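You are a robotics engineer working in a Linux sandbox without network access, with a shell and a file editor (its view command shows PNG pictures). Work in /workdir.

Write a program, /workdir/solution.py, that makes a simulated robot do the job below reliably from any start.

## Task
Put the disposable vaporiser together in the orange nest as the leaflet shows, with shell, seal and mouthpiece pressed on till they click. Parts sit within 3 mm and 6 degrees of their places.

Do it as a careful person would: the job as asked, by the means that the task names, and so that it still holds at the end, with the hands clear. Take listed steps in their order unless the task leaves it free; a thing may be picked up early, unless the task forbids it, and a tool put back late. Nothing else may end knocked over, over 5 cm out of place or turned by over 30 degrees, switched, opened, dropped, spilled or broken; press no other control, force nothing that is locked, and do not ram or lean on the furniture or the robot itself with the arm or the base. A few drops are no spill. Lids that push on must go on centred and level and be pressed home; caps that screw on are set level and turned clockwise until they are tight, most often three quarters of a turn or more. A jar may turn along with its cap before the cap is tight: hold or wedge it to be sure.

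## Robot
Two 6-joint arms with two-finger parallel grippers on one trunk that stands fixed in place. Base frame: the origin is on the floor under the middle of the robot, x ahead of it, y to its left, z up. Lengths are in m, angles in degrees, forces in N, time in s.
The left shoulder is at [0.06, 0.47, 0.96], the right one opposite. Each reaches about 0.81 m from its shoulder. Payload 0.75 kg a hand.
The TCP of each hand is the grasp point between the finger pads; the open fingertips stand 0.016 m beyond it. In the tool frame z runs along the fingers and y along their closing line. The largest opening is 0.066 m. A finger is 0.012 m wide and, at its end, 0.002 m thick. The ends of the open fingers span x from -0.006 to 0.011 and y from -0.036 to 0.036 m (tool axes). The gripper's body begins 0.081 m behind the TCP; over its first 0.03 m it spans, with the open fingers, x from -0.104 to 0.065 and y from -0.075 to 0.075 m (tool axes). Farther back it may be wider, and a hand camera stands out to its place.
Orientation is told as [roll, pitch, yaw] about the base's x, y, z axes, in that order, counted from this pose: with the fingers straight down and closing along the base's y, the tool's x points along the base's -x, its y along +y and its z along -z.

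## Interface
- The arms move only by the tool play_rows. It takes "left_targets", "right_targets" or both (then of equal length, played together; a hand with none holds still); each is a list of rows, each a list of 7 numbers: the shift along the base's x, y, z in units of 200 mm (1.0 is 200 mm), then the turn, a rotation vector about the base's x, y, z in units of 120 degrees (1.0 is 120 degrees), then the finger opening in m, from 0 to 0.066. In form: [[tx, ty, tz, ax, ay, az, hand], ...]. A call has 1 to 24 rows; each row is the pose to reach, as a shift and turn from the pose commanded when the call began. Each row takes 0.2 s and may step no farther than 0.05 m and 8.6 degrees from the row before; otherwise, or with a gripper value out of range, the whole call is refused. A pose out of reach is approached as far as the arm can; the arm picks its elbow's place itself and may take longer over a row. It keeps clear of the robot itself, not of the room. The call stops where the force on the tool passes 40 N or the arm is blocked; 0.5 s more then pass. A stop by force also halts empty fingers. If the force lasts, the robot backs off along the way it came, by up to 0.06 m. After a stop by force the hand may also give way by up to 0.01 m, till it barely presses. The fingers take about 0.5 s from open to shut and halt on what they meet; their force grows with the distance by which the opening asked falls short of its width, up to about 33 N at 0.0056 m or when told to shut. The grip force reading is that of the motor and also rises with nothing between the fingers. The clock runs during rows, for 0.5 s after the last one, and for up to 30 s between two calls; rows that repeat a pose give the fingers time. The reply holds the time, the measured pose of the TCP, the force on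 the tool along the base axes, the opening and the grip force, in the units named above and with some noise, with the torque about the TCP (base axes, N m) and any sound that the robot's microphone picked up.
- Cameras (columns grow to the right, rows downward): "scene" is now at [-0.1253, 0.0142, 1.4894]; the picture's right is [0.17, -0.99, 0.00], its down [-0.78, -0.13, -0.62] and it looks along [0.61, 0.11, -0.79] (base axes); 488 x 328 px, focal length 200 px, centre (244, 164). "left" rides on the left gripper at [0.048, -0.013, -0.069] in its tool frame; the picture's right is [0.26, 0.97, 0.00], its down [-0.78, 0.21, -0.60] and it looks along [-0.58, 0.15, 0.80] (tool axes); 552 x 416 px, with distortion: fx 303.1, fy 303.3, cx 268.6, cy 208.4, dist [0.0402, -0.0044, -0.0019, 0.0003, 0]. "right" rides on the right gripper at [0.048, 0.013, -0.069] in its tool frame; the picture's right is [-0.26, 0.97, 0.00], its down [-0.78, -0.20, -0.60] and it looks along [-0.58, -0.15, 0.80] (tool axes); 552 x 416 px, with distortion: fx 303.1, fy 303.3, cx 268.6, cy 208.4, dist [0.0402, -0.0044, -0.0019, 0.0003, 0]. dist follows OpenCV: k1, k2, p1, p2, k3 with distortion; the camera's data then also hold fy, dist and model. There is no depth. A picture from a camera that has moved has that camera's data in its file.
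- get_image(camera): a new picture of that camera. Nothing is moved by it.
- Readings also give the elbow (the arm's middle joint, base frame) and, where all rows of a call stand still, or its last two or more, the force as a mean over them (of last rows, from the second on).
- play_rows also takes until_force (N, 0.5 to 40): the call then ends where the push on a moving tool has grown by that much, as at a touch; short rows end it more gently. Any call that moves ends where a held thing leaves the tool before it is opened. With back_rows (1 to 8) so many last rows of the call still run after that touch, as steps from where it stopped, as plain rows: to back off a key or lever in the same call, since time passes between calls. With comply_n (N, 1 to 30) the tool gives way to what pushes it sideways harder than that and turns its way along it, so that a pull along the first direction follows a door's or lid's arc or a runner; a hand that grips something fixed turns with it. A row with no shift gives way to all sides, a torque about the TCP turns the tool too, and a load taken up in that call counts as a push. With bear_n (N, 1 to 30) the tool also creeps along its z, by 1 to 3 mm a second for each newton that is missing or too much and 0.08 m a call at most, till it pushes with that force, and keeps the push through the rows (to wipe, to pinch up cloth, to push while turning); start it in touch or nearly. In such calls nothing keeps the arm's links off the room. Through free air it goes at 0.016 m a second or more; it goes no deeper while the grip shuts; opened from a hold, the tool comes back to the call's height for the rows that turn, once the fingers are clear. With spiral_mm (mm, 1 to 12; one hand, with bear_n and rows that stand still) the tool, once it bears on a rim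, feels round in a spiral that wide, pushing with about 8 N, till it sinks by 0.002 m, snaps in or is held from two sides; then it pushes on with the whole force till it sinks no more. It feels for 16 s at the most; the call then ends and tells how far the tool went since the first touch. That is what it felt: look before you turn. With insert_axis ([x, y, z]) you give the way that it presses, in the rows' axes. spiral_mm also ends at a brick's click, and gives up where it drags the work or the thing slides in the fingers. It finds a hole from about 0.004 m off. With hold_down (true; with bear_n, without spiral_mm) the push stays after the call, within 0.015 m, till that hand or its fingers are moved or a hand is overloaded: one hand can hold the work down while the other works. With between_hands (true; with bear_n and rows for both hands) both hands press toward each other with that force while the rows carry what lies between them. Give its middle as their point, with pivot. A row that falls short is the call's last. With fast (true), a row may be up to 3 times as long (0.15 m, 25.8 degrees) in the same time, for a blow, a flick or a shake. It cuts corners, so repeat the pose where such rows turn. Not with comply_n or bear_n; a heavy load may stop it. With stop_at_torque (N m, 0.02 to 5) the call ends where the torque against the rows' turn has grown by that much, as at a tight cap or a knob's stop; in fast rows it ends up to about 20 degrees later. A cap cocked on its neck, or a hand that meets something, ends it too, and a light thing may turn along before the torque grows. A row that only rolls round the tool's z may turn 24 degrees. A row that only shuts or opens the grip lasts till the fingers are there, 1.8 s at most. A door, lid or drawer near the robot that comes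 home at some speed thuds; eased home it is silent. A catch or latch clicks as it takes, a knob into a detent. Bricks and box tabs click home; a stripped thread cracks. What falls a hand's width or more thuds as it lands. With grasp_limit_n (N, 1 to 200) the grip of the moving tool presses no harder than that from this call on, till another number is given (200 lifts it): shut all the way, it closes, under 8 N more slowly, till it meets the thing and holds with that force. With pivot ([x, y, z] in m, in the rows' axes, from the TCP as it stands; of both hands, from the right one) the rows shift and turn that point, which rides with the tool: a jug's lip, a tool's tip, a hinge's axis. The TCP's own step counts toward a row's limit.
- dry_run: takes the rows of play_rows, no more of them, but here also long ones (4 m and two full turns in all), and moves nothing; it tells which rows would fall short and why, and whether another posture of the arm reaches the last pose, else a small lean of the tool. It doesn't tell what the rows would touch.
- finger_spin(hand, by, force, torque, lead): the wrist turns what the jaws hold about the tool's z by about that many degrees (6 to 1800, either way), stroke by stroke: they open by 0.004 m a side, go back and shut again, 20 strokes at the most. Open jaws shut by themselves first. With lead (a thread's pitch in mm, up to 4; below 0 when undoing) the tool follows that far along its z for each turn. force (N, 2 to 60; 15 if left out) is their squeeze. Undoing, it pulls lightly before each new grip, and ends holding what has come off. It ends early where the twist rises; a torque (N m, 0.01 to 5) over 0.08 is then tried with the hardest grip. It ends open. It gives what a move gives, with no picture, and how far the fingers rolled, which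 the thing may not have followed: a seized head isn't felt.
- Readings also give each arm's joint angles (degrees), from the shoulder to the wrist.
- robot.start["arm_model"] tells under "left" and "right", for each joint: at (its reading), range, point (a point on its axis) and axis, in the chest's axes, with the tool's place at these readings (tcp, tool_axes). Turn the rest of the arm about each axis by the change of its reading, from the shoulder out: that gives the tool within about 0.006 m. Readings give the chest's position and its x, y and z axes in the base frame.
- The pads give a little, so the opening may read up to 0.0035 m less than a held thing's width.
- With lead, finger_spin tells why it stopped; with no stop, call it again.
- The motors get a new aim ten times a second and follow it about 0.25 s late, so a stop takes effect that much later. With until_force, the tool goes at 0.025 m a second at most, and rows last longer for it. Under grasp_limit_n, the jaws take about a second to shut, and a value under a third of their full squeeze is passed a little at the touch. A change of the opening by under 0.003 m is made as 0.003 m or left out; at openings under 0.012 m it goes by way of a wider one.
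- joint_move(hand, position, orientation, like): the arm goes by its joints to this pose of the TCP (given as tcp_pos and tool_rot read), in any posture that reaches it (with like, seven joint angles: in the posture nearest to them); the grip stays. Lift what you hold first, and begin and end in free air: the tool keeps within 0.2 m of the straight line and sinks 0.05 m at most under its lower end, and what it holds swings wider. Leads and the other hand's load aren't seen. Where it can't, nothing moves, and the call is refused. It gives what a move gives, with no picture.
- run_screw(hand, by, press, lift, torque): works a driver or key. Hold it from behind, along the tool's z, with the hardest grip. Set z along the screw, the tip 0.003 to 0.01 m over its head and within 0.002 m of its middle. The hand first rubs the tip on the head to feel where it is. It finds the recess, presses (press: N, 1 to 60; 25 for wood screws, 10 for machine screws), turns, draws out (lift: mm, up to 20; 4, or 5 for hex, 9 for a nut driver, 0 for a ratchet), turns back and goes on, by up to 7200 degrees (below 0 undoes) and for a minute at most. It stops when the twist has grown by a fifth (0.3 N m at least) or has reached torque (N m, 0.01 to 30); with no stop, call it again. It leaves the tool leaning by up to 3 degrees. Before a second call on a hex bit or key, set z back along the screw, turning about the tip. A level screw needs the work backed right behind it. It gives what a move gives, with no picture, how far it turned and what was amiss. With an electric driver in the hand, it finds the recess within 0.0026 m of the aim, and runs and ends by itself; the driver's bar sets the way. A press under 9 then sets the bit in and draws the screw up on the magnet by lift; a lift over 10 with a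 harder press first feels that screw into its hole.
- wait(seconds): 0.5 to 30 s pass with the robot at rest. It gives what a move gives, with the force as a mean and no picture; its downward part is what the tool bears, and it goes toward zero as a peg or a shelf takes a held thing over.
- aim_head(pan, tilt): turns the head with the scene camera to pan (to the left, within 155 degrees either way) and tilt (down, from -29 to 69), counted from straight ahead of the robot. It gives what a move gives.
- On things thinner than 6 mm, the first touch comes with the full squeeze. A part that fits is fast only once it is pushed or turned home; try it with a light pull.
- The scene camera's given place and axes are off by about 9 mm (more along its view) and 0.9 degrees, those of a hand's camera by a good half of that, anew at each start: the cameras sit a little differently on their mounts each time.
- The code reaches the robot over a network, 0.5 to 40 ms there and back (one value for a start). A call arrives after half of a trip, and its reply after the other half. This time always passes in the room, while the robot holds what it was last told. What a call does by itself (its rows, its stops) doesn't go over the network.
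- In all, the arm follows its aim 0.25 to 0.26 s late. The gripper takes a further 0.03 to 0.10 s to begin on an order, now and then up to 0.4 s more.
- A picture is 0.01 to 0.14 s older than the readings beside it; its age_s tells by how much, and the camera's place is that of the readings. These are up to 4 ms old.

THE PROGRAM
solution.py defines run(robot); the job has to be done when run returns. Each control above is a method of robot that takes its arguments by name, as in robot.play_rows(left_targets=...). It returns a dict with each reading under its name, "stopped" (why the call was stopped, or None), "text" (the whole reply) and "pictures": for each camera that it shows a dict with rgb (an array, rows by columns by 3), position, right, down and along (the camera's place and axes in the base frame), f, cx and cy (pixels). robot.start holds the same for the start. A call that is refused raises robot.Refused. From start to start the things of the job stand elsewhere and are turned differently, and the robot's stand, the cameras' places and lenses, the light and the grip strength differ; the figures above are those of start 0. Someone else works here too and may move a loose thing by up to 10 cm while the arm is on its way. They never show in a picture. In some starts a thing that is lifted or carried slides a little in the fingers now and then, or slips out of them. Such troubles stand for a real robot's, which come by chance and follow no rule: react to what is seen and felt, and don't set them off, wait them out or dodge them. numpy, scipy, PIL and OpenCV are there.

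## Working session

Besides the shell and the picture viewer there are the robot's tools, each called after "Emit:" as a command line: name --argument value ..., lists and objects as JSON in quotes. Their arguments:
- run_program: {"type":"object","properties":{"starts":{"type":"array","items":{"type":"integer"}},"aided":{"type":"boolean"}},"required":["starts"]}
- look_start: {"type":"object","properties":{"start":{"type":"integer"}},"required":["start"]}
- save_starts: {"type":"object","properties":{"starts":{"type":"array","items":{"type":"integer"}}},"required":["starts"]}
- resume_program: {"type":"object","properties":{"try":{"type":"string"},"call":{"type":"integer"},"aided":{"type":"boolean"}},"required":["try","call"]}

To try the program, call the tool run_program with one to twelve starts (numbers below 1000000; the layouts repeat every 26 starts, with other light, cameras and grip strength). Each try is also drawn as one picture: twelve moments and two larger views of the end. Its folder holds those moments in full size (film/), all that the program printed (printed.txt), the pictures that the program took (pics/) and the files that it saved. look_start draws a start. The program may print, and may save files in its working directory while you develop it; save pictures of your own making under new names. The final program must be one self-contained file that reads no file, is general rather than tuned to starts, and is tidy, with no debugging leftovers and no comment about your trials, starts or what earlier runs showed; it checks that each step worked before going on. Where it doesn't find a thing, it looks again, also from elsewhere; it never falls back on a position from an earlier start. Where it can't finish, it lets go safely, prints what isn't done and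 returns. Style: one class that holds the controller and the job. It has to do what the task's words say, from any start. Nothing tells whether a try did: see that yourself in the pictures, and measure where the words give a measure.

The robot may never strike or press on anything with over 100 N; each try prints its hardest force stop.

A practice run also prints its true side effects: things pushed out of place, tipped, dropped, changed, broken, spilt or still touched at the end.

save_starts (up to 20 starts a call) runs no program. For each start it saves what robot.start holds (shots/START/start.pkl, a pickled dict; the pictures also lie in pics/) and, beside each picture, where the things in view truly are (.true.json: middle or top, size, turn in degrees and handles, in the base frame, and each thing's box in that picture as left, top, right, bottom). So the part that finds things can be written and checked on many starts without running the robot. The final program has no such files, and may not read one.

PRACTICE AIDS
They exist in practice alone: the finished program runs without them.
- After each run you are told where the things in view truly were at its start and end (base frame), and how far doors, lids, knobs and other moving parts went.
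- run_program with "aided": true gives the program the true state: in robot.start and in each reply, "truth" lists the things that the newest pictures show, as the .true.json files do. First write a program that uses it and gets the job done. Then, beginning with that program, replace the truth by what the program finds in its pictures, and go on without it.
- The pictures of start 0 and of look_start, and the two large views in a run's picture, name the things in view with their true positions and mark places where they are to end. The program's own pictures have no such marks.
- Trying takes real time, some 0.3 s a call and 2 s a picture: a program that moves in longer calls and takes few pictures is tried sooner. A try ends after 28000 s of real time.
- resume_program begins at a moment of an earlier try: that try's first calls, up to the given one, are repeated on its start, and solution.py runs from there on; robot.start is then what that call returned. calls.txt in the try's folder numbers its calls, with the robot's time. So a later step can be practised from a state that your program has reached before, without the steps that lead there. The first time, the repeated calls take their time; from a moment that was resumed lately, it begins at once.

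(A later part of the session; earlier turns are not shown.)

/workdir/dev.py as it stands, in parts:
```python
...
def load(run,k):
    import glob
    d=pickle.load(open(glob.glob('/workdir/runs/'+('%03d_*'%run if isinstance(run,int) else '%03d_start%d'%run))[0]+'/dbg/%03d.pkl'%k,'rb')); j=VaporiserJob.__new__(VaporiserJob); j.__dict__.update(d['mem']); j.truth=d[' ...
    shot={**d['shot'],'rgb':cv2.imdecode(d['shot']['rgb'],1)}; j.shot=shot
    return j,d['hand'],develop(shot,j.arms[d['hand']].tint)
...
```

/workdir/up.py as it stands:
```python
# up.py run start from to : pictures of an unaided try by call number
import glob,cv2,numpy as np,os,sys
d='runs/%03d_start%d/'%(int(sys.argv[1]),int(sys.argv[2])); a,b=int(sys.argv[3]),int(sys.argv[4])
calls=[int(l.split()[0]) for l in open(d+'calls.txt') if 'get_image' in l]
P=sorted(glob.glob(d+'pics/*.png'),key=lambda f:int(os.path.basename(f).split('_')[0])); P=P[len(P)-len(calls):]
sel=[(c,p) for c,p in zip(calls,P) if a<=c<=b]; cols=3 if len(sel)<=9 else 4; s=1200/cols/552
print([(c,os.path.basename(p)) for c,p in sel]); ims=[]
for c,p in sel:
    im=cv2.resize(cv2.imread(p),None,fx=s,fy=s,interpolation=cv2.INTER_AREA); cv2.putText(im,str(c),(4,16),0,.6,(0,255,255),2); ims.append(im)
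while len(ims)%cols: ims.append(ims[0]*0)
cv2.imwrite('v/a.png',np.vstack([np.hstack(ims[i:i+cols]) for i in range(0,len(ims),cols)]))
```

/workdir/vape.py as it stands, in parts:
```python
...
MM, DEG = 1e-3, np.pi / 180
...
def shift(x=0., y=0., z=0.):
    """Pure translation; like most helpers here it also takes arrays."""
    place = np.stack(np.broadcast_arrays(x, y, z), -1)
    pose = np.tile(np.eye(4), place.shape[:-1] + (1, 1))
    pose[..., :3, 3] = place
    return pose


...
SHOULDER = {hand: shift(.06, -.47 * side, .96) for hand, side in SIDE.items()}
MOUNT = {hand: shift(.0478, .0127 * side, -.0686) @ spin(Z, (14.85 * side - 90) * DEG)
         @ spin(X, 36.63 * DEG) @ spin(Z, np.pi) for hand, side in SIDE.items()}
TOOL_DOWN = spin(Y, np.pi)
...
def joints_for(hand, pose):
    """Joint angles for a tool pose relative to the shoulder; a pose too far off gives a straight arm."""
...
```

```bash
cd /workdir && sed -n 1150,1490p solution.py
```

```text
            step = 30
        return np.moveaxis([[resting(name, tilt, *spot[:2], yaw * DEG) for tilt in pair]
                            for pair in tilts for spot in spots for yaw in range(0, 360, step)], 1, 0)

    def routes(self, name):
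        """The cost of getting a part home from each grasp of each hand, and from each stop.

        A grasp is dearer if it fails once the part has tipped a little in it, or if it has been tried before.
        """
        part, (stops, lies), held = PARTS[name], self.stops(name), []
        for hand in SIDE:
            cost = [self.effort(name, hand, self.seats(name), part.grasps @ spin(Y, tip * DEG), part.widths,
                                LEAVE_GAP, part.rims[0] + 15 * MM).min(0) for tip in (0, -4, 4)]
            held.append(2 * cost[0] + 1.5 * np.isinf(cost).sum(0))
        worn = np.tile(part.drawbacks * 1., (len(SIDE), 1))
        for hand, grasp in self.tried[name]:
            worn[list(SIDE).index(hand)] += 2 * ((part.grasps * grasp)[:, :3, :3].sum((1, 2)) > 2.9)
        poses, index = np.unique(np.array([stops, lies]).reshape(-1, 4, 4), axis=0, return_inverse=True)
        effort = np.array([self.effort(name, hand, poses, part.grasps, part.widths) for hand in SIDE])
        putting, taking = np.split(effort[:, index.ravel()], 2, axis=1)
        held = held + worn
        for _ in range(3):
            rest = STOP_COST + (taking + held[:, None]).min((0, 2))
            held = np.minimum(held, (putting + rest[:, None]).min(1) + worn)
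        return Record(held=held, stops=stops, rest=rest)

    def choose_grasp(self, name, routes):
        """The hand, grasp and width for taking a part up, if any; at need the hand is canted or twisted."""
        part, place, options = PARTS[name], self.where(name)[None], []
        for (side, hand), cant, twist in product(enumerate(SIDE), (0, -14, 14), (0, -18, 18)):
            grasps = (part.grasps @ shift(z=15 * MM) @ spin(X, cant * DEG) @ spin(Z, twist * DEG)
                      @ shift(z=-(18 if cant else 15) * MM))
            cost = self.effort(name, hand, place, grasps, part.widths)[0] + routes.held[side]
            k = cost.argmin()
            options.append((cost[k] + 4 * bool(cant) + 3.5 * bool(twist), hand, grasps[k], part.widths[k]))
        cost, *choice = min(options, key=lambda option: option[0])
        return choice if cost < np.inf else None

    def choose_push(self, name):
        """The hand and the two tool poses between which its shut fingertips best sweep a loose part into the open."""
        place, heading = self.where(name), np.arange(0, 360, 15) * DEG
        corners, ahead = carry(place, box_points(PARTS[name].half)), spin(Z, heading)[:, :3, X]
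        swept = corners + np.multiply.outer(np.arange(15, 50, 10) * MM, ahead)[:, :, None]
        room = np.min([swept[..., X] - BENCH_FRONT, *(distance(swept, *b) for b in self.obstacles(name))], (0, 3))
        behind = ((place[:3, 3] - corners) @ ahead.T).max(0) + 12 * MM
        starts = shift(*(place[:2, 3] - behind[:, None] * ahead[:, :2]).T, 6 * MM)
        ends = shift(*55 * MM * ahead.T) @ starts
        touches = ATTITUDES @ inv(FINGERTIPS), np.zeros(len(ATTITUDES)), 0
        gain = np.where(room.min(0) > 0, 5 * np.tanh(room / (20 * MM)).sum(0), -np.inf)
        cost = np.array([self.effort(None, hand, starts, *touches) + self.effort(name, hand, ends, *touches)
                         for hand in SIDE]) - gain[:, None]
        if in_fixture(place) or cost.min() == np.inf:
            raise Stuck(f'no way was found to take the {name}')
        side, way, k = np.unravel_index(cost.argmin(), cost.shape)
        return list(SIDE)[side], starts[way] @ touches[0][k], ends[way] @ touches[0][k]

    def choose_place(self, name, routes, aside):
        """Where to bring a held part next, and whether that is its seat.

        At need it is let go a little high, and as a last resort it is set down just as it hangs in the fingers.
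        """
        hand, seats, held, options = self.holder[name], self.seats(name), self.local(name), []
        grip, hanging = (inv(held)[None], np.array([self.gap(hand)])), TOOL_DOWN @ shift(*-held[:3, 3]) @ held
        anyhow = [on_bench(name, spin(Z, yaw_of(stop)) @ hanging, *stop[:2, 3]) for stop in routes.stops]
        stops, rest = np.vstack([routes.stops, anyhow]), np.r_[routes.rest.clip(max=60), np.full(len(anyhow), 90)]
        for spare in np.array([0, 2, 4, 7, 11]) * MM:
            cost = self.effort(name, hand, shift(z=spare) @ stops, *grip)[:, 0] + rest
            options.append((cost.min() + spare / MM, shift(z=spare) @ stops[cost.argmin()], False))
            if spare < 5 * MM and not aside:
                cost = self.effort(name, hand, shift(z=spare) @ seats, *grip, LEAVE_GAP, PARTS[name].rims[0] + 15 * MM)
                options.append((2 * cost.min() + spare / MM, seats[cost.argmin()], True))
        cost, *choice = min(options, key=lambda option: option[0])
        if cost == np.inf:
            raise Stuck(f'no place was found for the {name}')
        return choice

    # ---- handling

    def gap(self, hand):
        return self.reading[f'{hand}_finger_gap']

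    def push_free(self, name):
        """Push a part that cannot be taken to another place."""
        hand, start, end = self.choose_push(name)
        self.misses = 0
        self.fallen.add(name)
        self.set_grip(hand, 0)
        self.travel(hand, self.joints(hand, start @ shift(z=-HOVER)))
        for pose in (start, end, end @ shift(z=-HOVER)):
            self.glide(hand, pose)

    def take(self, name, hand, grasp, width):
        """Pick a part up."""
        self.misses += 1
        if self.misses > 1:
            self.tried[name].append((hand, grasp))
        self.set_grip(hand, width + TAKE_GAP)
        self.travel(hand, self.joints(hand, self.where(name) @ grasp @ shift(z=-HOVER)))
        planned = self.where(name)
        for back in (HOVER / 2, 4 * MM):
            if not self.look(hand, name) or norm(between(planned, self.where(name)) / spread(8, 10)) > 1:
                raise Hitch(f'the {name} is not where it was')
            pose = self.where(name) @ grasp @ shift(z=-back)
            self.glide(hand, pose)
            self.steer(hand, pose, .5)
        self.look(hand, name)
        self.settle(hand, self.where(name) @ grasp, MM)
        self.tried[name].append((hand, grasp))
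        self.set_grip(hand, 0)
        if not -6 * MM < self.gap(hand) - width < 4 * MM:
            self.open_up(hand, width + TAKE_GAP)
            raise Hitch(f'the {name} was missed')
        held, rise = inv(self.tool(hand)) @ self.where(name), self.rise_for(name)
        across = max(np.vstack([held[:3, :3].T, -held[:3, :3].T]), key=lambda axis: axis[Y])
        squaring = np.r_[0, -held[Y, 3], 0, np.cross(across, [0, .7, 0])]
        deviations = spread(np.array([1, .5, 1]), np.array([1.5, 1, 1.5])) + .5 * np.abs(squaring)
        self.believe(name, nudge(held, squaring), deviations, hand)
        self.misses = 0
        self.glide(hand, shift(z=rise) @ self.tool(hand))
        self.check_hold(name)

    def rise_for(self, name):
        """How far a part has to go straight up to be free of the nest or whatever it stands in."""
        place, part = self.where(name), PARTS[name]
        return max(30 * MM, (part.seat[Z, 3] + part.rims[0] + 10 * MM - place[Z, 3]) * at_nest(place))

    def check_hold(self, name):
        """See how a part lies in the fingers by now."""
        hand, before = self.holder[name], self.local(name)
        if self.gap(hand) < 8 * MM:
            raise Hitch(f'the {name} has left the fingers')
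        self.look(hand, name)
        if norm(between(before, self.local(name)) / spread(7, 8)) > 1:
            raise Hitch(f'the {name} has slid in the fingers')

    def grip_at(self, name, place):
        """The tool pose that puts a held part at a place."""
        return place @ inv(self.local(name))

    def open_up(self, hand, gap):
        self.set_grip(hand, gap)
        self.glide(hand, self.tool(hand) @ shift(z=-HOVER / 2))

    def let_go(self, name, place):
        hand = self.holder[name]
        self.believe(name, place, spread(.6, .6))
        self.open_up(hand, self.gap(hand) + LEAVE_GAP)

    def held_up(self, hand, pose):
        """Whether something keeps the tool from coming down to a pose, going by its lag and the force."""
        return (self.tool(hand) - pose)[Z, 3] / MM + (self.reading[f'{hand}_wrist_force'][Z] - 2) / 3 > 4

    def circle(self, hand, pose, radius):
        """Feel round a pose, spiralling out and back in."""
        angle = np.linspace(0, 4 * np.pi, 21)[1:]
        out = radius * np.sin(angle / 4)
        poses = shift(out * np.cos(angle), out * np.sin(angle)) @ nudge(pose, self.arms[hand].trim)
        self.follow(hand, self.joints(hand, poses))

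    def lower(self, name, place, start, end, enough):
        """Lower a held part over a place in short steps till it meets something; tells if it got low enough.

        Where it is held up too early, it bears lightly on that rim and feels round for the way in.
        """
        def arrived():
            return (self.where(name) - place)[Z, 3] < enough or self.has_clicked(name)

        hand = self.holder[name]
        for height in np.linspace(start, end, int((start - end) / (3 * MM)) + 2)[1:]:
            pose = self.grip_at(name, shift(z=height) @ place)
            self.glide(hand, pose)
            for radius in (2 * MM, 4 * MM):
                if self.held_up(hand, pose) and not arrived():
                    self.circle(hand, pose, radius)
            if self.held_up(hand, pose):
                break
            self.steer(hand, pose, np.array([.3, .3, 0, .3, .3, .3]))
        return arrived()

    def put_down(self, name, place):
        """Set a held part down on the bench."""
        hand = self.holder[name]
        self.travel(hand, self.joints(hand, self.grip_at(name, shift(z=25 * MM) @ place)))
        self.check_hold(name)
        self.glide(hand, self.grip_at(name, shift(z=8 * MM) @ place))
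        self.lower(name, place, 8 * MM, -MM, np.inf)
        self.let_go(name, place)

    def pass_rim(self, name, seat, rim, goal):
        """Get a held part past a rim and down to the height goal; where it is stopped, lift it and aim anew."""
        hand, above = self.holder[name], rim + 5 * MM
        for _ in range(3):
            self.glide(hand, self.grip_at(name, shift(z=above) @ seat))
            self.check_hold(name)
            self.settle(hand, self.grip_at(name, shift(z=above) @ seat), .8 * MM)
            if self.lower(name, seat, above, goal or -3 * MM, goal + 3.5 * MM):
                return
            self.doubt(name, SLIPPED / 4)
        del self.home[-1:]
        raise Hitch(f'the {name} does not go in')

    def insert(self, name, seat):
        """Line a held part up over its seat and slide it in."""
        hand, rims = self.holder[name], PARTS[name].rims
        self.travel(hand, self.joints(hand, self.grip_at(name, shift(z=rims[0] + 15 * MM) @ seat)))
        self.check_hold(name)
        for rim, goal in zip(rims, [*(rims[1:] + 5 * MM), 0]):
            self.pass_rim(name, seat, rim, goal)
        self.let_go(name, seat)

    def press(self, name):
        """Push on a seated part with the fingertips, ever harder, till it clicks."""
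        part, place = PARTS[name], self.where(name)
        gaps = np.full(len(part.presses), part.press_gap)
        cost = np.array([self.effort(name, hand, (shift(z=5 * MM) @ place)[None], part.presses, gaps, 0)[0]
                         for hand in SIDE])
        if cost.min() == np.inf:
            raise Stuck(f'the {name} is out of reach')
        side, k = np.unravel_index(cost.argmin(), cost.shape)
        hand, touch = list(SIDE)[side], part.presses[k]
        self.misses += 1
        self.travel(hand, self.joints(hand, shift(z=30 * MM) @ place @ touch))
        self.look(hand, name)
        self.set_grip(hand, part.press_gap)
        self.glide(hand, shift(z=6 * MM) @ self.where(name) @ touch)
        self.look(hand, name)
        pose = self.where(name) @ touch
        self.settle(hand, shift(z=6 * MM) @ pose, .7 * MM)
        self.glide(hand, pose)
        q = self.arms[hand].aim
        frames = links(hand, q)
        lead = joint_torques(hand, frames, (frames[-1] @ FINGERTIPS)[:3, 3], [0, 0, -1]) / JOINT_STIFFNESS
        for force in range(4, 35, 3):
            self.follow(hand, [q + force * lead])
            if self.has_clicked(name) or self.reading[f'{hand}_wrist_force'][Z] > 32:
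                break
        self.glide(hand, shift(z=25 * MM) @ pose)
        self.set_grip(hand, WIDE_OPEN)
        if not self.has_clicked(name):
            raise Hitch(f'the {name} did not click')

    # ---- the steps

    def nearest_seat(self, name):
        return min(self.seats(name), key=lambda seat: norm(between(seat, self.where(name))))

    def has_clicked(self, name):
        return 0 < PARTS[name].clicks <= self.clicks

    def is_seated(self, name):
        """Whether a part is in its seat; one that has clicked is fast to the stack and cannot be set right."""
        if self.has_clicked(name) and not at_nest(self.where(name)):
            raise Stuck('the stack has left the nest')
        return self.has_clicked(name) or norm(between(self.nearest_seat(name), self.where(name)) / spread(3, 6)) < 1

    def loose(self):
        return [name for name in PARTS if name not in self.home]

    def recover(self):
        """After a hitch, lift a halted or laden hand clear, and note a part that has left the fingers."""
        for hand, arm in self.arms.items():
            name = self.held(hand)
            place = self.where(name) if name else None
            if arm.halted or name and at_nest(place):
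                with suppress(Hitch):
                    self.glide(hand, shift(z=self.rise_for(name) if name else 30 * MM) @ self.tool(hand))
            if arm.halted:
                self.take_command(hand)
            if name and self.gap(hand) < 8 * MM:
                self.believe(name, self.nearest_seat(name) if at_nest(place) else place, spread(2, 3))
                self.fallen.add(name)
                del self.home[-1:]

    def advance(self):
        """Look what has become of the part that is due, and make the next move.

        A part that sits wrongly in the nest, or will not click, is taken out and laid aside to be looked at anew.
        """
        self.home = [name for name in self.home if PARTS[name].clicks <= self.clicks]
        due, *later = self.loose()
        name = self.held('left') or self.held('right')
        if not name:
            self.locate(due)
            if self.is_seated(due):
                if self.clicks >= PARTS[due].clicks:
                    self.believe(due, self.nearest_seat(due), spread(.5, .4))
                    self.misses = 0
                    return self.home.append(due)
                if self.misses < PATIENCE:
                    return self.press(due)
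                self.fallen.add(due)
            name = next((other for other in later if norm(self.where(other)[:2, 3]) < 60 * MM), due)
            if name != due:
                self.locate(name)
        routes, aside = self.routes(name), name != due
        if not self.holder[name]:
            choice = self.choose_grasp(name, routes)
            if not choice or self.misses >= PATIENCE and not in_fixture(self.where(name)):
                return self.push_free(name)
            aside |= at_nest(self.where(name))
            self.take(name, *choice)
        place, home = self.choose_place(name, routes, aside)
        return (self.insert if home else self.put_down)(name, place)

    def assemble(self):
        """Fit the parts in the leaflet's order, trying again after each hitch."""
        hitches = []
        for _ in range(60):
            try:
                self.advance()
            except Hitch as hitch:
                hitches.append(str(hitch))
                self.recover()
            if not self.loose():
                return
        raise Stuck(', '.join(dict.fromkeys(hitches)) or 'the parts would not stay in place')

    def withdraw(self):
        """Lay down whatever is still held and take the hands away."""
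        for hand in SIDE:
            with suppress(Stuck, self.robot.Refused):
                self.recover()
                name = self.held(hand)
                if name:
                    self.put_down(name, self.choose_place(name, self.routes(name), aside=True)[0])
        if self.working:
            with suppress(Stuck, self.robot.Refused):
                self.park(self.working)

    def run(self):
        try:
            self.prepare()
            self.assemble()
        except (Stuck, self.robot.Refused, np.linalg.LinAlgError) as trouble:
            print(f'Stopped, as {trouble}.')
        self.withdraw()
        print(f'Not fitted: {", ".join(self.loose())}.' if self.loose() else 'The vaporiser is put together.')


def run(robot):
    VaporiserJob(robot).run()
```

```bash
cd /workdir && python up.py 35 52013 145 220
```

```text
[(145, '178_left.png'), (148, '181_left.png'), (152, '186_left.png'), (154, '188_left.png'), (156, '190_left.png'), (160, '194_left.png'), (164, '199_left.png'), (166, '201_left.png'), (193, '230_left.png'), (216, '255_left.png'), (218, '257_left.png')]
```

View /workdir/v/a.png

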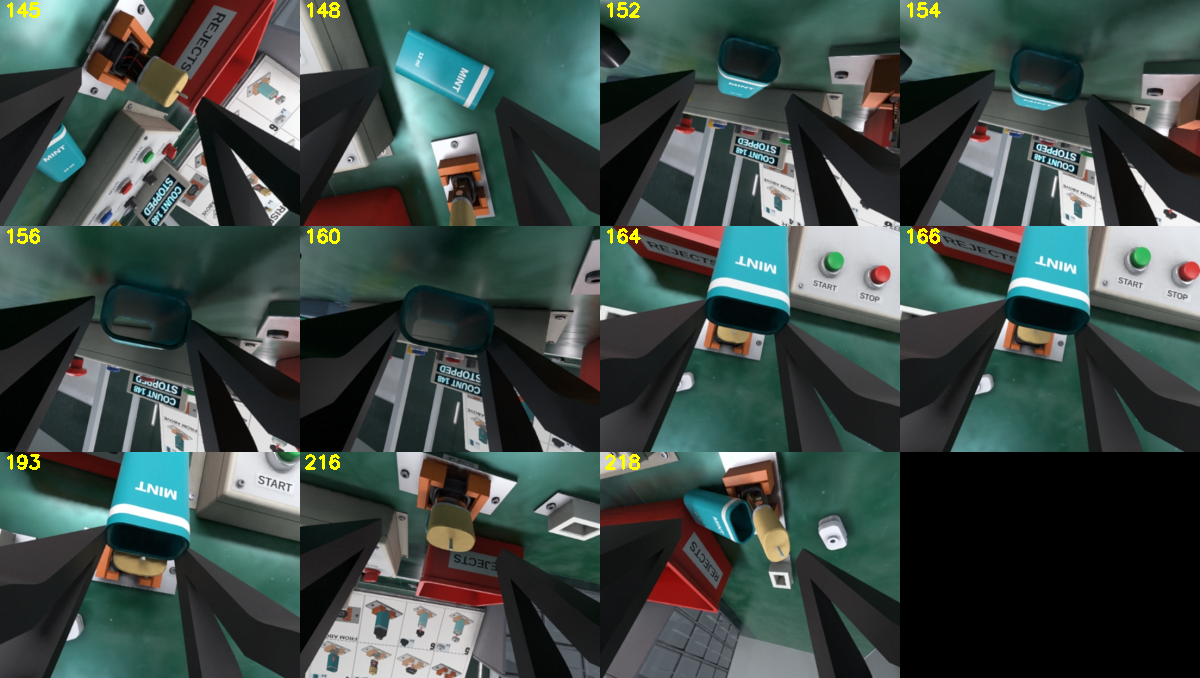

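```bash
cd /workdir && python - <<'E'
import cv2,numpy as np
d='runs/035_start52013/pics/'
ims=[cv2.imread(d+n+'_left.png') for n in ('190','194','199','230')]
cv2.imwrite('v/a.png',np.vstack([np.hstack(ims[:2]),np.hstack(ims[2:])]))
E
cat dev.py; cat lg.sh; cat shim.py; ls runs | sed 's/_start.*//' | uniq -c | tail -15; ls runs/035_start52013/film; cat runs/035_start52013/pics/194_left.json
```

```text
"""development wrapper: logs overlays and states"""
import sys,os,pickle,time,copy
sys.path.insert(0,'/workdir')
import vape
from vape import *
np.set_printoptions(precision=2,suppress=True,linewidth=200)
U=1/spread(1,1)
NAMES={'end cap':'end cap','core':'filled core','shell':'teal shell','seal':'top seal','mouthpiece':'mouthpiece'}
def overlay(job,hand,pic,names,sc=2,scene=None,gamma=.7,boxes=()):
    im=cv2.resize(np.uint8(255*(pic.rgb[:,:,::-1].clip(0,255)/255)**gamma),None,fx=sc,fy=sc,interpolation=cv2.INTER_CUBIC)
    scene=scene or job.scene(hand); cam=job.camera(hand)
    for n in names:
        if n not in scene: continue
        e=visible_edges(pic,scene,n,cam)
        if e is None: continue
        for p in (e.pixels+.5)*sc-.5: cv2.circle(im,(int(p[0]*4+.5),int(p[1]*4+.5)),3,(255,0,255),-1,cv2.LINE_AA,2)
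    for T,h in boxes:
        c=np.array(list(product(*[(-a,a) for a in h]))); P=carry(inv(cam)@T,c)
        for i in range(8):
            for b in(1,2,4):
                if i&b: continue
                L=np.linspace(P[i],P[i|b],40); L=L[L[:,2]>.03]
                if len(L)>1: cv2.polylines(im,[np.int32(project(pic,L)*sc)],False,(0,255,255),1,cv2.LINE_AA)
    return im
class Tap:
    def __init__(s,r): s.r=r; s.start=r.start; s.Refused=getattr(r,'Refused',Exception); s.shot=None; s.truth={}; s.n=0; s.note(r.start)
    def note(s,rep):
        t=rep.get('truth') or []
        for q in (t.get('things',[]) if isinstance(t,dict) else t): s.truth[q['name']]=q
    def __getattr__(s,k):
        f=getattr(s.r,k)
        def g(**kw):
            rep=f(**kw); s.n+=1; s.note(rep)
            if k=='get_image': s.shot=rep['pictures'][kw['camera']]
            if rep.get('stopped') or any(w in rep['text'].lower() for w in('sound','click','thud','heard','hear ','short')): 
                t='  [c%d %s] '%(s.n,k)+' / '.join(l for l in rep['text'].split('\n') if not l.startswith(('left','right','chest','head pan','clock')))[:300]; open('log.txt','a').write(t+'\n')
                if 'heard: snap' not in t: print(t[:150])
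            return rep
        return g
class Dev(VaporiserJob):
    verbose=False; true_station=None
    def __init__(s,robot):
        super().__init__(Tap(robot)); s.log=[]; s.events=[]; os.makedirs('dbg',exist_ok=True)
    def mem(s): return copy.deepcopy({k:({a:b for a,b in v.items() if a not in('pictures','arm_model','truth')} if k=='reading' else v) for k,v in s.__dict__.items() if k not in('robot','log','events')})
    def snap(s,hand):
        p=super().snap(hand); s.k=getattr(s,'k',-1)+1
        pickle.dump(dict(hand=hand,shot={**s.robot.shot,'rgb':cv2.imencode('.png',s.robot.shot['rgb'])[1]},mem=s.mem(),truth=s.robot.truth,call=s.robot.n),open('dbg/%03d.pkl'%s.k,'wb')); return p
    def match(s,hand,picture,name):
        f=super().match(hand,picture,name); s.fits=getattr(s,'fits',[])+[f]
        if f.points: f.step=between(s.in_view(hand,name),f.pose)
        return f
    def accept(s,hand,name,found,quality):
        ok=super().accept(hand,name,found,quality); F=[f for f in s.fits if f.points]; s.fits=[]
        if F:
            G=[F[0]]+[f for f in F[1:] if f is found or len(F)==2]
            s.say('  pic%d c%d %s %-10s %s '%(s.k,s.robot.n,hand[0],name,'ok ' if ok else 'BAD')+' || '.join('*'*(f is found and f is not F[0])+'n%d q%.2f m%.2f s%.1f %s'%(f.points,f.quality,f.merit,f.surprise,np.round(f.step*U,1)) for f in G)+s.err(name))
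        return ok
    def circle(s,hand,pose,radius):
        super().circle(hand,pose,radius); s.say('    glide CIRCLE%.0f c%d miss%s F%s'%(radius*1e3,s.robot.n,np.round(between(pose,s.tool(hand))*U,1),np.round(s.reading[hand+'_wrist_force'])))
    def say(s,t,loud=False):
        open('log.txt','a').write(t+'\n')
        if loud or s.verbose: print(t)
    def err(s,n):
        if n not in s.holder or NAMES[n] not in s.robot.truth or s.true_station is None: return ''
        t=s.robot.truth[NAMES[n]]; W=s.where(n); tl=np.degrees(np.arccos(W[2,2].clip(-1,1))); dy=(np.degrees(np.arctan2(W[1,0],W[0,0]))-t['yaw']+90)%180-90
        return ' ERR %s y%.0f t%.0f'%(np.round((W[:3,3]-np.array(t['centre'])+s.true_station[:3,3])*1e3,1),dy,tl-t['tilt'])
    def trace(s,k,a):
        n=a[0] if a and isinstance(a[0],str) else None; W=s.where(n) if n in s.holder else None
        s.say('%s %s c%d t%.0f pic%d %s'%(k.upper(),n or '',s.robot.n,s.reading['clock'],getattr(s,'k',0),'' if W is None else '%s at %s tilt%.0f'%(s.holder[n],np.round(W[:3,3]*1e3,1),np.degrees(np.arccos(W[2,2].clip(-1,1))))))
    def recover(s):
        if sys.exc_info()[1]: s.nh=getattr(s,'nh',0)+1; s.say('HITCH c%d pic%d %s'%(s.robot.n,s.k,sys.exc_info()[1]),s.nh<10)
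        super().recover()
    def advance(s):
        due=s.loose()[0]
        if due!=getattr(s,'due',None): s.due=due; s.ck(due.replace(' ',''))
        return super().advance()
    def prepare(s):
        if not s.resume(): super().prepare()
    def choose_grasp(s,n,r):
        c=super().choose_grasp(n,r)
        if not c: return s.say('  NO GRASP',True)
        h,g,w=c; T=s.where(n)@g; s.say('  grasp %s lean%.0f w%.0f q%s'%(h,np.degrees(np.arccos(-T[2,2].clip(-1,1))),w*1e3,np.round(s.joints(h,T)/DEG))); return h,g,w
    def glide(s,hand,pose,*a,**k):
        r=super().glide(hand,pose,*a,**k); s.say('    glide c%d miss%s F%s%s'%(s.robot.n,np.round(between(pose,s.tool(hand))*U,1),np.round(s.reading[hand+'_wrist_force']),' TOUCH' if r else '')); return r
    def follow(s,hand,path):
        n=s.held(hand)
        if n and len(path)>6:
            z=(s.tool(hand,np.array(path))@s.local(n))[:,2,3]*1e3
            if z.max()>max(z[0],z[-1])+8: s.say('  CARRY %s z %.0f %.0f %.0f rows%d'%(n,z[0],z.max(),z[-1],len(path)))
        return super().follow(hand,path)
    def tell_ends(s,hand,picture,name):
        a=s.anchor[name]; r=super().tell_ends(hand,picture,name)
        if s.anchor[name] is not a: s.say('FLIPPED c%d pic%d'%(s.robot.n,s.k),True)
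        return r
    def true(s,name):
        t=s.robot.truth[NAMES[name]]; return shift(*t['centre'])@spin(Z,t['yaw']*DEG)@spin(X,t['tilt']*DEG)
    def ck(s,label):
        pickle.dump(dict(mem=s.mem(),n=s.robot.n,truth=s.robot.truth),open('ck_%s.pkl'%label,'wb')); s.say('CK %s call %d clock %.0f'%(label,s.robot.n,s.reading['clock']))
    def resume(s):
        import glob
        r=s.robot.start
        if r['clock']<1:
            try: c=s.true('core')[:3,3]; s.true_station=shift(c[0]+.01,c[1]-.13,.76)
            except KeyError: s.true_station=None
            return None
        best=None
        for f in glob.glob('/workdir/runs/*/ck_*.pkl'):
            d=pickle.load(open(f,'rb')); m=d['mem']['reading']; e=abs(m['clock']-r['clock'])*.001+sum(norm(np.subtract(m[h+'_tcp_pos'],r[h+'_tcp_pos'])) for h in SIDE)
            if best is None or e<best[0]: best=(e,f,d)
        e,f,d=best; print('RESUME',f,'%.4f'%e); s.__dict__.update(d['mem']); s.__dict__.setdefault('misses',0); s.clicks=max([PARTS[n].clicks for n in s.home]+[0]); s.reading=r; s.robot.n=d['n']; s.robot.truth={**d['truth'],**s.robot.truth}; return f.split('ck_')[1][:-4]
    def st(s,label,hand,*names):
        r=s.reading; o='%-8s c%d F%s gap%.1f g%.0f'%(label,s.robot.n,np.round(r[hand+'_wrist_force']).astype(int),r[hand+'_finger_gap']*1e3,r[hand+'_gripper_force'])
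        for n in names:
            W=s.where(n); o+=' | %s bel %s yaw%.1f tilt%.1f'%(n[-5:],np.round(W[:3,3]*1e3,1),np.degrees(np.arctan2(W[1,0],W[0,0])),np.degrees(np.arccos(W[2,2].clip(-1,1))))
            t=s.robot.truth.get(NAMES[n])
            if t: o+=' TRUE %s yaw%.1f tilt%.1f'%(np.round((np.array(t['centre'])-s.true_station[:3,3])*1e3,1),t['yaw'],t['tilt'])
        print(o)
    def save(s): pickle.dump(s.events,open('events.pkl','wb'))
def _wrap(k):
    def g(s,*a,**kw):
        s.trace(k,a); return getattr(VaporiserJob,k)(s,*a,**kw)
    setattr(Dev,k,g)
for _k in ('take','put_down','insert','pass_rim','press','push_free','let_go','locate','search'): _wrap(_k)
def load(run,k):
    import glob
    d=pickle.load(open(glob.glob('/workdir/runs/'+('%03d_*'%run if isinstance(run,int) else '%03d_start%d'%run))[0]+'/dbg/%03d.pkl'%k,'rb')); j=VaporiserJob.__new__(VaporiserJob); j.__dict__.update(d['mem']); j.truth=d['truth']; j.__dict__.setdefault('tried',{n:[] for n in PARTS}); j.__dict__.setdefault('fallen',set())
    shot={**d['shot'],'rgb':cv2.imdecode(d['shot']['rgb'],1)}; j.shot=shot
    return j,d['hand'],develop(shot,j.arms[d['hand']].tint)
def grid(ims,cols):
    h=max(i.shape[0] for i in ims); w=max(i.shape[1] for i in ims); S=np.zeros(((len(ims)+cols-1)//cols*h,cols*w,3),np.uint8)
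    for k,i in enumerate(ims): r,c=divmod(k,cols); S[r*h:r*h+i.shape[0],c*w:c*w+i.shape[1]]=i
    return S
def report(j):
    for n in j.holder:
        if NAMES[n] not in j.robot.truth: continue
        T=j.true(n); E=j.local('station')@j.where(n); c=j.robot.core0 if hasattr(j.robot,'core0') else None
        T=inv(j.true_station)@T; d=min((between(T@spin(Z,a),j.where(n)) for a in(0,np.pi)),key=lambda d:norm(d[3:])); print('   ERR',n,d*U)
class DropDev(Dev):
    """practice only: lets each part fall on purpose to exercise the recovery"""
    def take(s,name,*a):
        super().take(name,*a); s.drops=getattr(s,'drops',[])
        if s.drops.count(name)<1:
            s.drops.append(name); h=s.holder[name]; R=np.random.default_rng(int(s.reading['clock']*10))
            for _ in range(200):
                T=nudge(s.tool(h),np.r_[0,0,0,R.normal(size=3)*.35]); T[:3,3]=R.uniform(-.1,-.05),R.uniform(-.15,.15),R.uniform(.08,.15); q=s.joints(h,T)
                if joint_margin(q)>.1 and s.room_for(h,T[None])[0]>.028: break
            s.travel(h,q); s.set_grip(h,WIDE_OPEN); s.set_grip(h,0); raise Hitch('test drop of the '+name)
    def search(s,names,near=None):
        try: super().search(names,near)
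        finally:
            for n in names:
                if n in s.fallen:
                    t=s.robot.truth[NAMES[n]]; s.say('FALLEN %s true %s yaw%.0f tilt%.0f%s'%(n,np.round((np.array(t['centre'])-s.true_station[:3,3])*1e3),t['yaw'],t['tilt'],s.err(n)),n not in getattr(s,'told',[])); s.told=getattr(s,'told',[])+[n]

class DragDev(Dev):
    """practice only: drags each loose part once"""
    def choose_grasp(s,n,r):
        s.dr=getattr(s,'dr',[])
        if n not in s.dr and not in_fixture(s.where(n)): s.dr.append(n); return None
        return super().choose_grasp(n,r)
    def push_free(s,n):
        a=s.where(n)[:3,3]; _,A,B=s.choose_push(n); super().push_free(n); b=a+(B-A)[:3,3]; s.locate(n); t=s.robot.truth[NAMES[n]]
        s.say('DRAGGED %s from %s aim %s true %s tilt%.0f'%(n,np.round(a*1e3),np.round((b-a)*1e3),np.round((np.array(t['centre'])-s.true_station[:3,3]-a)*1e3),t['tilt']),True)

class FlipDev(Dev):
    """practice only: puts the shell in upside down once, and is deaf to the seal's first presses"""
    def tell_ends(s,hand,picture,name):
        if name=='shell' and not getattr(s,'wrong',0):
            if not s.holder[name] and at_nest(s.where(name)): s.wrong=1
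            else: return True
        return super().tell_ends(hand,picture,name)
    def locate(s,name):
        super().locate(name)
        if name=='shell' and not getattr(s,'wrong',0): s.anchor[name]=s.anchor[name]@spin(Y,np.pi)
    def press(s,name):
        s.pr=getattr(s,'pr',[]); s.pr.append(name)
        if name!='shell' and s.pr.count(name)==1: s.misses=3; raise Hitch('test: no click of '+name)
        super().press(name)
#!/bin/bash
# lg.sh run start from to [all]
f=$(printf "/workdir/runs/%03d_start%d/log.txt" $1 $2)
awk -v a=${3:-0} -v b=${4:-99999} -v all=${5:-0} '{if(match($0,/[ \[]c[0-9]+ /)){c=substr($0,RSTART+2,RLENGTH-3)+0} if(c>=a&&c<=b){ if(all==2|| (!($0~/ (fixture|fingers) +ok/) && (all==1||!($0~/glide/)))) print}}' $f | sed -E 's/ +/ /g; s/\[ /[/g; s/ \]/]/g; s/-0\. /0 /g; s/([0-9])\. /\1 /g' | cut -c1-200
import sys
sys.path.insert(0,'/workdir')
from dev import *
def run(robot):
    j={'drop':DropDev,'drag':DragDev,'dev':Dev,'flip':FlipDev}[open('/workdir/mode.txt').read().strip()](robot)
    try: j.run()
    except Exception:
        import traceback; print(traceback.format_exc()[-500:])
    j.save()
      2 021
      6 022
      6 023
      4 024
      2 025
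     12 026
      8 027
      6 028
      2 029
      1 030
      1 031
     12 032
      1 033
      2 034
     12 035
00_0s.png
01_43s.png
02_72s.png
03_112s.png
04_172s.png
05_222s.png
06_312s.png
07_400s.png
08_565s.png
09_797s.png
10_889s.png
11_990s.png
{"position": [0.3349, 0.0692, 0.8192], "right": [0.462, 0.8587, -0.222], "down": [0.1637, 0.1634, 0.9729], "along": [0.8717, -0.4858, -0.0651], "f": 303.1, "cx": 268.6, "cy": 208.4, "fy": 303.3, "dist": [0.0402, -0.0044, -0.0019, 0.0003, 0], "model": "radial", "age_s": 0.047}
```

View /workdir/v/a.png

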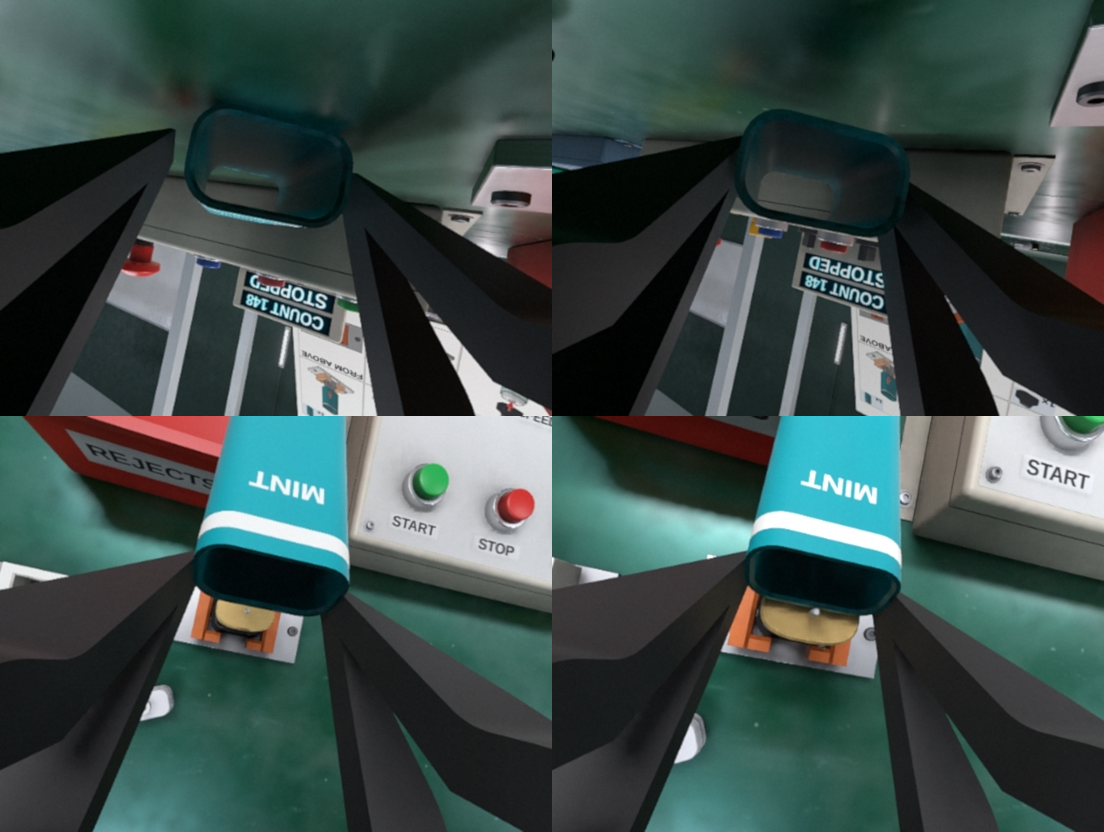

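```bash
cd /workdir && cat > probe.py <<'E'
import numpy as np
def run(robot):
    r=robot.start
    print(r['clock'],r['left_tcp_pos'],r['left_tool_rot'],r['left_finger_gap'],r['left_wrist_force'])
    for cam in ('left','scene'):
        rep=robot.get_image(camera=cam)
        t=rep.get('truth') or []
        for q in (t.get('things',[]) if isinstance(t,dict) else t):
            if q['name'] in('teal shell','filled core'): print(cam,{k:q[k] for k in('name','centre','yaw','tilt')})
E
cp probe.py solution.py
```

```text
(no output)
```

Emit:
resume_program --try "035_start52013" --call 160 --aided true

```text
start 52013: the program ran to its end; ended at 368 s after 2 calls; force stops 0; side effects: w shell is still touched; picture: runs/036_start52013/film.png
truly, at the start (base frame, m): end cap middle [0.301, 0.201, 0.768], turned -85.0 degrees; filled core middle [0.42, 0.26, 0.806], turned -90.0 degrees; teal shell middle [0.421, 0.01, 0.772], turned -130.0 degrees; top seal middle [0.356, 0.181, 0.771], turned 113.0 degrees; mouthpiece middle [0.351, -0.094, 0.771], turned -109.0 degrees; belt stop key middle [0.54, -0.035, 0.825], slid to -0.0 (shut 0.0, open 0.005); belt start key middle [0.54, 0.028, 0.825], slid to -0.0 (shut 0.0, open 0.005); counter zero key middle [0.54, -0.098, 0.825], slid to -0.0 (shut 0.0, open 0.005); emergency stop middle [0.533, -0.175, 0.843], slid to -0.0 (shut 0.0, open 0.009); main switch of the belt middle [0.648, 0.028, 0.825], turned to 90.0 degrees (shut 0.0, open 90.0); belt speed dial middle [0.648, -0.048, 0.825], turned to 70.0 degrees (shut 0.0, open 140.0); reject bin middle [0.61, 0.2, 0.802], turned -90.0 degrees; bench lamp switch middle [0.648, -0.124, 0.825], turned to 90.0 degrees (shut 0.0, open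 90.0); call lamp switch middle [0.648, -0.2, 0.825], turned to 0.0 degrees (shut 0.0, open 90.0); test key middle [0.519, -0.347, 0.81], slid to -0.0 (shut 0.0, open 0.005); top right parts cabinet drawer middle [0.725, 0.374, 0.929], slid to 0.0 (shut 0.0, open 0.125)
truly, at the end (base frame, m): teal shell middle [0.422, 0.009, 0.802], turned -130.0 degrees; top seal middle [0.356, 0.181, 0.771], turned 113.0 degrees; mouthpiece middle [0.351, -0.094, 0.771], turned -109.0 degrees; belt stop key middle [0.54, -0.035, 0.825], slid to -0.0 (shut 0.0, open 0.005); counter zero key middle [0.54, -0.098, 0.825], slid to -0.0 (shut 0.0, open 0.005); emergency stop middle [0.533, -0.175, 0.843], slid to -0.0 (shut 0.0, open 0.009); main switch of the belt middle [0.648, 0.028, 0.825], turned to 90.0 degrees (shut 0.0, open 90.0); belt speed dial middle [0.648, -0.048, 0.825], turned to 70.0 degrees (shut 0.0, open 140.0); reject bin middle [0.61, 0.2, 0.802], turned -90.0 degrees; bench lamp switch middle [0.648, -0.124, 0.825], turned to 90.0 degrees (shut 0.0, open 90.0); test key middle [0.519, -0.347, 0.81], slid to -0.0 (shut 0.0, open 0.005); call lamp switch middle [0.648, -0.2, 0.825], turned to 0.0 degrees (shut 0.0, open 90.0); tester power switch middle [0.573, -0.347, 0.81], turned to 90.0 degrees (shut 0.0, open 90.0); leaflet middle [0.834, 0.105, 0.983], turned -90.0 degrees
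truly, parts that move: belt stop key slides from 0 (shut) to 5 (open) mm: -0 at the start, -0 to -0 on the way, -0 at the end; belt start key slides from 0 (shut) to 5 (open) mm: -0 at the start, -0 to -0 on the way, -0 at the end; counter zero key slides from 0 (shut) to 5 (open) mm: -0 at the start, -0 to -0 on the way, -0 at the end; emergency stop slides from 0 (shut) to 9 (open) mm: -0 at the start, -0 to -0 on the way, -0 at the end; main switch of the belt turns from 0 (shut) to 90 (open) degrees: 90 at the start, 90 to 90 on the way, 90 at the end; belt speed dial turns from 0 (shut) to 140 (open) degrees: 70 at the start, 70 to 70 on the way, 70 at the end; bench lamp switch turns from 0 (shut) to 90 (open) degrees: 90 at the start, 90 to 90 on the way, 90 at the end; call lamp switch turns from 0 (shut) to 90 (open) degrees: 0 at the start, 0 to 0 on the way, 0 at the end
368.3 [0.4087, 0.0278, 0.8127] [-2.3, -50.8, -36.1] 0.0391 [1.2, -3.6, -4.8]
left {'name': 'filled core', 'centre': [0.431, 0.129, 0.812], 'yaw': -89.0, 'tilt': 0}
left {'name': 'teal shell', 'centre': [0.422, 0.009, 0.802], 'yaw': -130.0, 'tilt': 90}
scene {'name': 'teal shell', 'centre': [0.422, 0.009, 0.802], 'yaw': -130.0, 'tilt': 90}
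```

Emit:
resume_program --try "035_start52013" --call 161 --aided true

```text
start 52013: the program ran to its end; ended at 374 s after 2 calls; force stops 0; side effects: w shell is still touched; picture: runs/037_start52013/film.png
truly, at the start (base frame, m): end cap middle [0.301, 0.201, 0.768], turned -85.0 degrees; filled core middle [0.42, 0.26, 0.806], turned -90.0 degrees; teal shell middle [0.421, 0.01, 0.772], turned -130.0 degrees; top seal middle [0.356, 0.181, 0.771], turned 113.0 degrees; mouthpiece middle [0.351, -0.094, 0.771], turned -109.0 degrees; belt stop key middle [0.54, -0.035, 0.825], slid to -0.0 (shut 0.0, open 0.005); belt start key middle [0.54, 0.028, 0.825], slid to -0.0 (shut 0.0, open 0.005); counter zero key middle [0.54, -0.098, 0.825], slid to -0.0 (shut 0.0, open 0.005); emergency stop middle [0.533, -0.175, 0.843], slid to -0.0 (shut 0.0, open 0.009); main switch of the belt middle [0.648, 0.028, 0.825], turned to 90.0 degrees (shut 0.0, open 90.0); belt speed dial middle [0.648, -0.048, 0.825], turned to 70.0 degrees (shut 0.0, open 140.0); reject bin middle [0.61, 0.2, 0.802], turned -90.0 degrees; bench lamp switch middle [0.648, -0.124, 0.825], turned to 90.0 degrees (shut 0.0, open 90.0); call lamp switch middle [0.648, -0.2, 0.825], turned to 0.0 degrees (shut 0.0, open 90.0); test key middle [0.519, -0.347, 0.81], slid to -0.0 (shut 0.0, open 0.005); top right parts cabinet drawer middle [0.725, 0.374, 0.929], slid to 0.0 (shut 0.0, open 0.125)
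truly, at the end (base frame, m): filled core middle [0.431, 0.129, 0.812], turned -89.0 degrees; teal shell middle [0.433, 0.057, 0.906], turned -155.0 degrees; top seal middle [0.356, 0.181, 0.771], turned 113.0 degrees; mouthpiece middle [0.351, -0.094, 0.771], turned -109.0 degrees; main switch of the belt middle [0.648, 0.028, 0.825], turned to 90.0 degrees (shut 0.0, open 90.0); emergency stop middle [0.533, -0.175, 0.843], slid to -0.0 (shut 0.0, open 0.009); belt speed dial middle [0.648, -0.048, 0.825], turned to 70.0 degrees (shut 0.0, open 140.0); reject bin middle [0.61, 0.2, 0.802], turned -90.0 degrees; bench lamp switch middle [0.648, -0.124, 0.825], turned to 90.0 degrees (shut 0.0, open 90.0); test key middle [0.519, -0.347, 0.81], slid to -0.0 (shut 0.0, open 0.005); tester power switch middle [0.573, -0.347, 0.81], turned to 90.0 degrees (shut 0.0, open 90.0); call lamp switch middle [0.648, -0.2, 0.825], turned to 0.0 degrees (shut 0.0, open 90.0); leaflet middle [0.834, 0.105, 0.983], turned -90.0 degrees
truly, parts that move: belt stop key slides from 0 (shut) to 5 (open) mm: -0 at the start, -0 to -0 on the way, -0 at the end; belt start key slides from 0 (shut) to 5 (open) mm: -0 at the start, -0 to -0 on the way, -0 at the end; counter zero key slides from 0 (shut) to 5 (open) mm: -0 at the start, -0 to -0 on the way, -0 at the end; emergency stop slides from 0 (shut) to 9 (open) mm: -0 at the start, -0 to -0 on the way, -0 at the end; main switch of the belt turns from 0 (shut) to 90 (open) degrees: 90 at the start, 90 to 90 on the way, 90 at the end; belt speed dial turns from 0 (shut) to 140 (open) degrees: 70 at the start, 70 to 70 on the way, 70 at the end; bench lamp switch turns from 0 (shut) to 90 (open) degrees: 90 at the start, 90 to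 90 on the way, 90 at the end; call lamp switch turns from 0 (shut) to 90 (open) degrees: 0 at the start, 0 to 0 on the way, 0 at the end
374.1 [0.4142, 0.056, 0.9462] [34.8, -31.5, -82.6] 0.0391 [-0.2, 0.1, -3.6]
left {'name': 'teal shell', 'centre': [0.433, 0.057, 0.906], 'yaw': -155.0, 'tilt': 32}
scene {'name': 'filled core', 'centre': [0.431, 0.129, 0.812], 'yaw': -89.0, 'tilt': 0}
scene {'name': 'teal shell', 'centre': [0.433, 0.057, 0.906], 'yaw': -155.0, 'tilt': 32}
```

Emit:
resume_program --try "035_start52013" --call 162 --aided true

```text
start 52013: the program ran to its end; ended at 377 s after 2 calls; force stops 0; side effects: none; picture: runs/038_start52013/film.png
truly, at the start (base frame, m): end cap middle [0.301, 0.201, 0.768], turned -85.0 degrees; filled core middle [0.42, 0.26, 0.806], turned -90.0 degrees; teal shell middle [0.421, 0.01, 0.772], turned -130.0 degrees; top seal middle [0.356, 0.181, 0.771], turned 113.0 degrees; mouthpiece middle [0.351, -0.094, 0.771], turned -109.0 degrees; belt stop key middle [0.54, -0.035, 0.825], slid to -0.0 (shut 0.0, open 0.005); belt start key middle [0.54, 0.028, 0.825], slid to -0.0 (shut 0.0, open 0.005); counter zero key middle [0.54, -0.098, 0.825], slid to -0.0 (shut 0.0, open 0.005); emergency stop middle [0.533, -0.175, 0.843], slid to -0.0 (shut 0.0, open 0.009); main switch of the belt middle [0.648, 0.028, 0.825], turned to 90.0 degrees (shut 0.0, open 90.0); belt speed dial middle [0.648, -0.048, 0.825], turned to 70.0 degrees (shut 0.0, open 140.0); reject bin middle [0.61, 0.2, 0.802], turned -90.0 degrees; bench lamp switch middle [0.648, -0.124, 0.825], turned to 90.0 degrees (shut 0.0, open 90.0); call lamp switch middle [0.648, -0.2, 0.825], turned to 0.0 degrees (shut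 0.0, open 90.0); test key middle [0.519, -0.347, 0.81], slid to -0.0 (shut 0.0, open 0.005); top right parts cabinet drawer middle [0.725, 0.374, 0.929], slid to 0.0 (shut 0.0, open 0.125)
truly, at the end (base frame, m): end cap middle [0.43, 0.13, 0.774], turned -89.0 degrees; filled core middle [0.431, 0.129, 0.812], turned -89.0 degrees; teal shell middle [0.426, 0.025, 0.799], turned -126.0 degrees; top seal middle [0.356, 0.181, 0.771], turned 113.0 degrees; mouthpiece middle [0.351, -0.094, 0.771], turned -109.0 degrees; belt start key middle [0.54, 0.028, 0.825], slid to -0.0 (shut 0.0, open 0.005); belt stop key middle [0.54, -0.035, 0.825], slid to -0.0 (shut 0.0, open 0.005); reject bin middle [0.61, 0.2, 0.802], turned -90.0 degrees; counter zero key middle [0.54, -0.098, 0.825], slid to -0.0 (shut 0.0, open 0.005); main switch of the belt middle [0.648, 0.028, 0.825], turned to 90.0 degrees (shut 0.0, open 90.0); belt speed dial middle [0.648, -0.048, 0.825], turned to 70.0 degrees (shut 0.0, open 140.0); emergency stop middle [0.533, -0.175, 0.843], slid to -0.0 (shut 0.0, open 0.009); test key middle [0.519, -0.347, 0.81], slid to -0.0 (shut 0.0, open 0.005); bench lamp switch middle [0.648, -0.124, 0.825], turned to 90.0 degrees (shut 0.0, open 90.0); tester power switch middle [0.573, -0.347, 0.81], turned to 90.0 degrees (shut 0.0, open 90.0); call lamp switch middle [0.648, -0.2, 0.825], turned to 0.0 degrees (shut 0.0, open 90.0)
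truly, parts that move: belt stop key slides from 0 (shut) to 5 (open) mm: -0 at the start, -0 to -0 on the way, -0 at the end; belt start key slides from 0 (shut) to 5 (open) mm: -0 at the start, -0 to -0 on the way, -0 at the end; counter zero key slides from 0 (shut) to 5 (open) mm: -0 at the start, -0 to -0 on the way, -0 at the end; emergency stop slides from 0 (shut) to 9 (open) mm: -0 at the start, -0 to -0 on the way, -0 at the end; main switch of the belt turns from 0 (shut) to 90 (open) degrees: 90 at the start, 90 to 90 on the way, 90 at the end; belt speed dial turns from 0 (shut) to 140 (open) degrees: 70 at the start, 70 to 70 on the way, 70 at the end; bench lamp switch turns from 0 (shut) to 90 (open) degrees: 90 at the start, 90 to 90 on the way, 90 at the end; call lamp switch turns from 0 (shut) to 90 (open) degrees: 0 at the start, 0 to 0 on the way, 0 at the end
376.6 [0.4283, 0.1074, 0.8834] [30.5, 19.4, -123.2] 0.0 [-0.7, 1.0, -2.7]
left {'name': 'filled core', 'centre': [0.431, 0.129, 0.812], 'yaw': -89.0, 'tilt': 0}
left {'name': 'teal shell', 'centre': [0.426, 0.025, 0.799], 'yaw': -126.0, 'tilt': 0}
scene {'name': 'filled core', 'centre': [0.431, 0.129, 0.812], 'yaw': -89.0, 'tilt': 0}
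scene {'name': 'teal shell', 'centre': [0.426, 0.025, 0.799], 'yaw': -126.0, 'tilt': 0}
```

```bash
cd /workdir && cp vape.py solution.py; cat runs/038_start52013/calls.txt | tail -5; ls runs/038_start52013 runs/038_start52013/pics; python - <<'E'
from vape import *
import json
np.set_printoptions(precision=3,suppress=True)
def q_of(p,r):
    T=shift(*p); T[:3,:3]=Rotation.from_euler('xyz',r,degrees=True).as_matrix()
    return joints_for('left',inv(SHOULDER['left'])@T@TOOL_DOWN)
Q=[q_of([0.4087, 0.0278, 0.8127],[-2.3, -50.8, -36.1]),q_of([0.4142, 0.056, 0.9462],[34.8, -31.5, -82.6]),q_of([0.4283, 0.1074, 0.8834],[30.5, 19.4, -123.2])]
for n in('194','199','201'):
    j=json.load(open('runs/035_start52013/pics/%s_left.json'%n)); C=np.eye(4); C[:3,0]=j['right'];C[:3,1]=j['down'];C[:3,2]=j['along'];C[:3,3]=j['position']
    T=C@inv(MOUNT['left']); print(n,T[:3,3],T[:3,2]); Q.append(joints_for('left',inv(SHOULDER['left'])@T))
for q in Q: print(np.round(q/DEG))
E
```

```text
160 368.3 s get_image
161 371.2 s play_rows
162 376.6 s play_rows
163 376.6 s get_image
164 376.6 s get_image
runs/038_start52013:
calls.txt
film
film.png
pics
printed.txt
solution.py

runs/038_start52013/pics:
199_left.json
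199_left.png
200_scene.json
200_scene.png
194 [0.408 0.028 0.812] [ 0.602 -0.487 -0.633]
199 [0.424 0.134 0.924] [ 0.636  0.039 -0.77 ]
201 [0.425 0.134 0.914] [ 0.637  0.038 -0.77 ]
[  56.   35.  105. -126.   17.  140.]
[ 56.  18. 100. -45.  27.  18.]
[ 55.  25.  97. -43.  42. -45.]
[  56.   35.  105. -126.   17.  140.]
[ 55.  19. 100. -47.  49. -94.]
[ 55.  20. 101. -48.  47. -92.]
```

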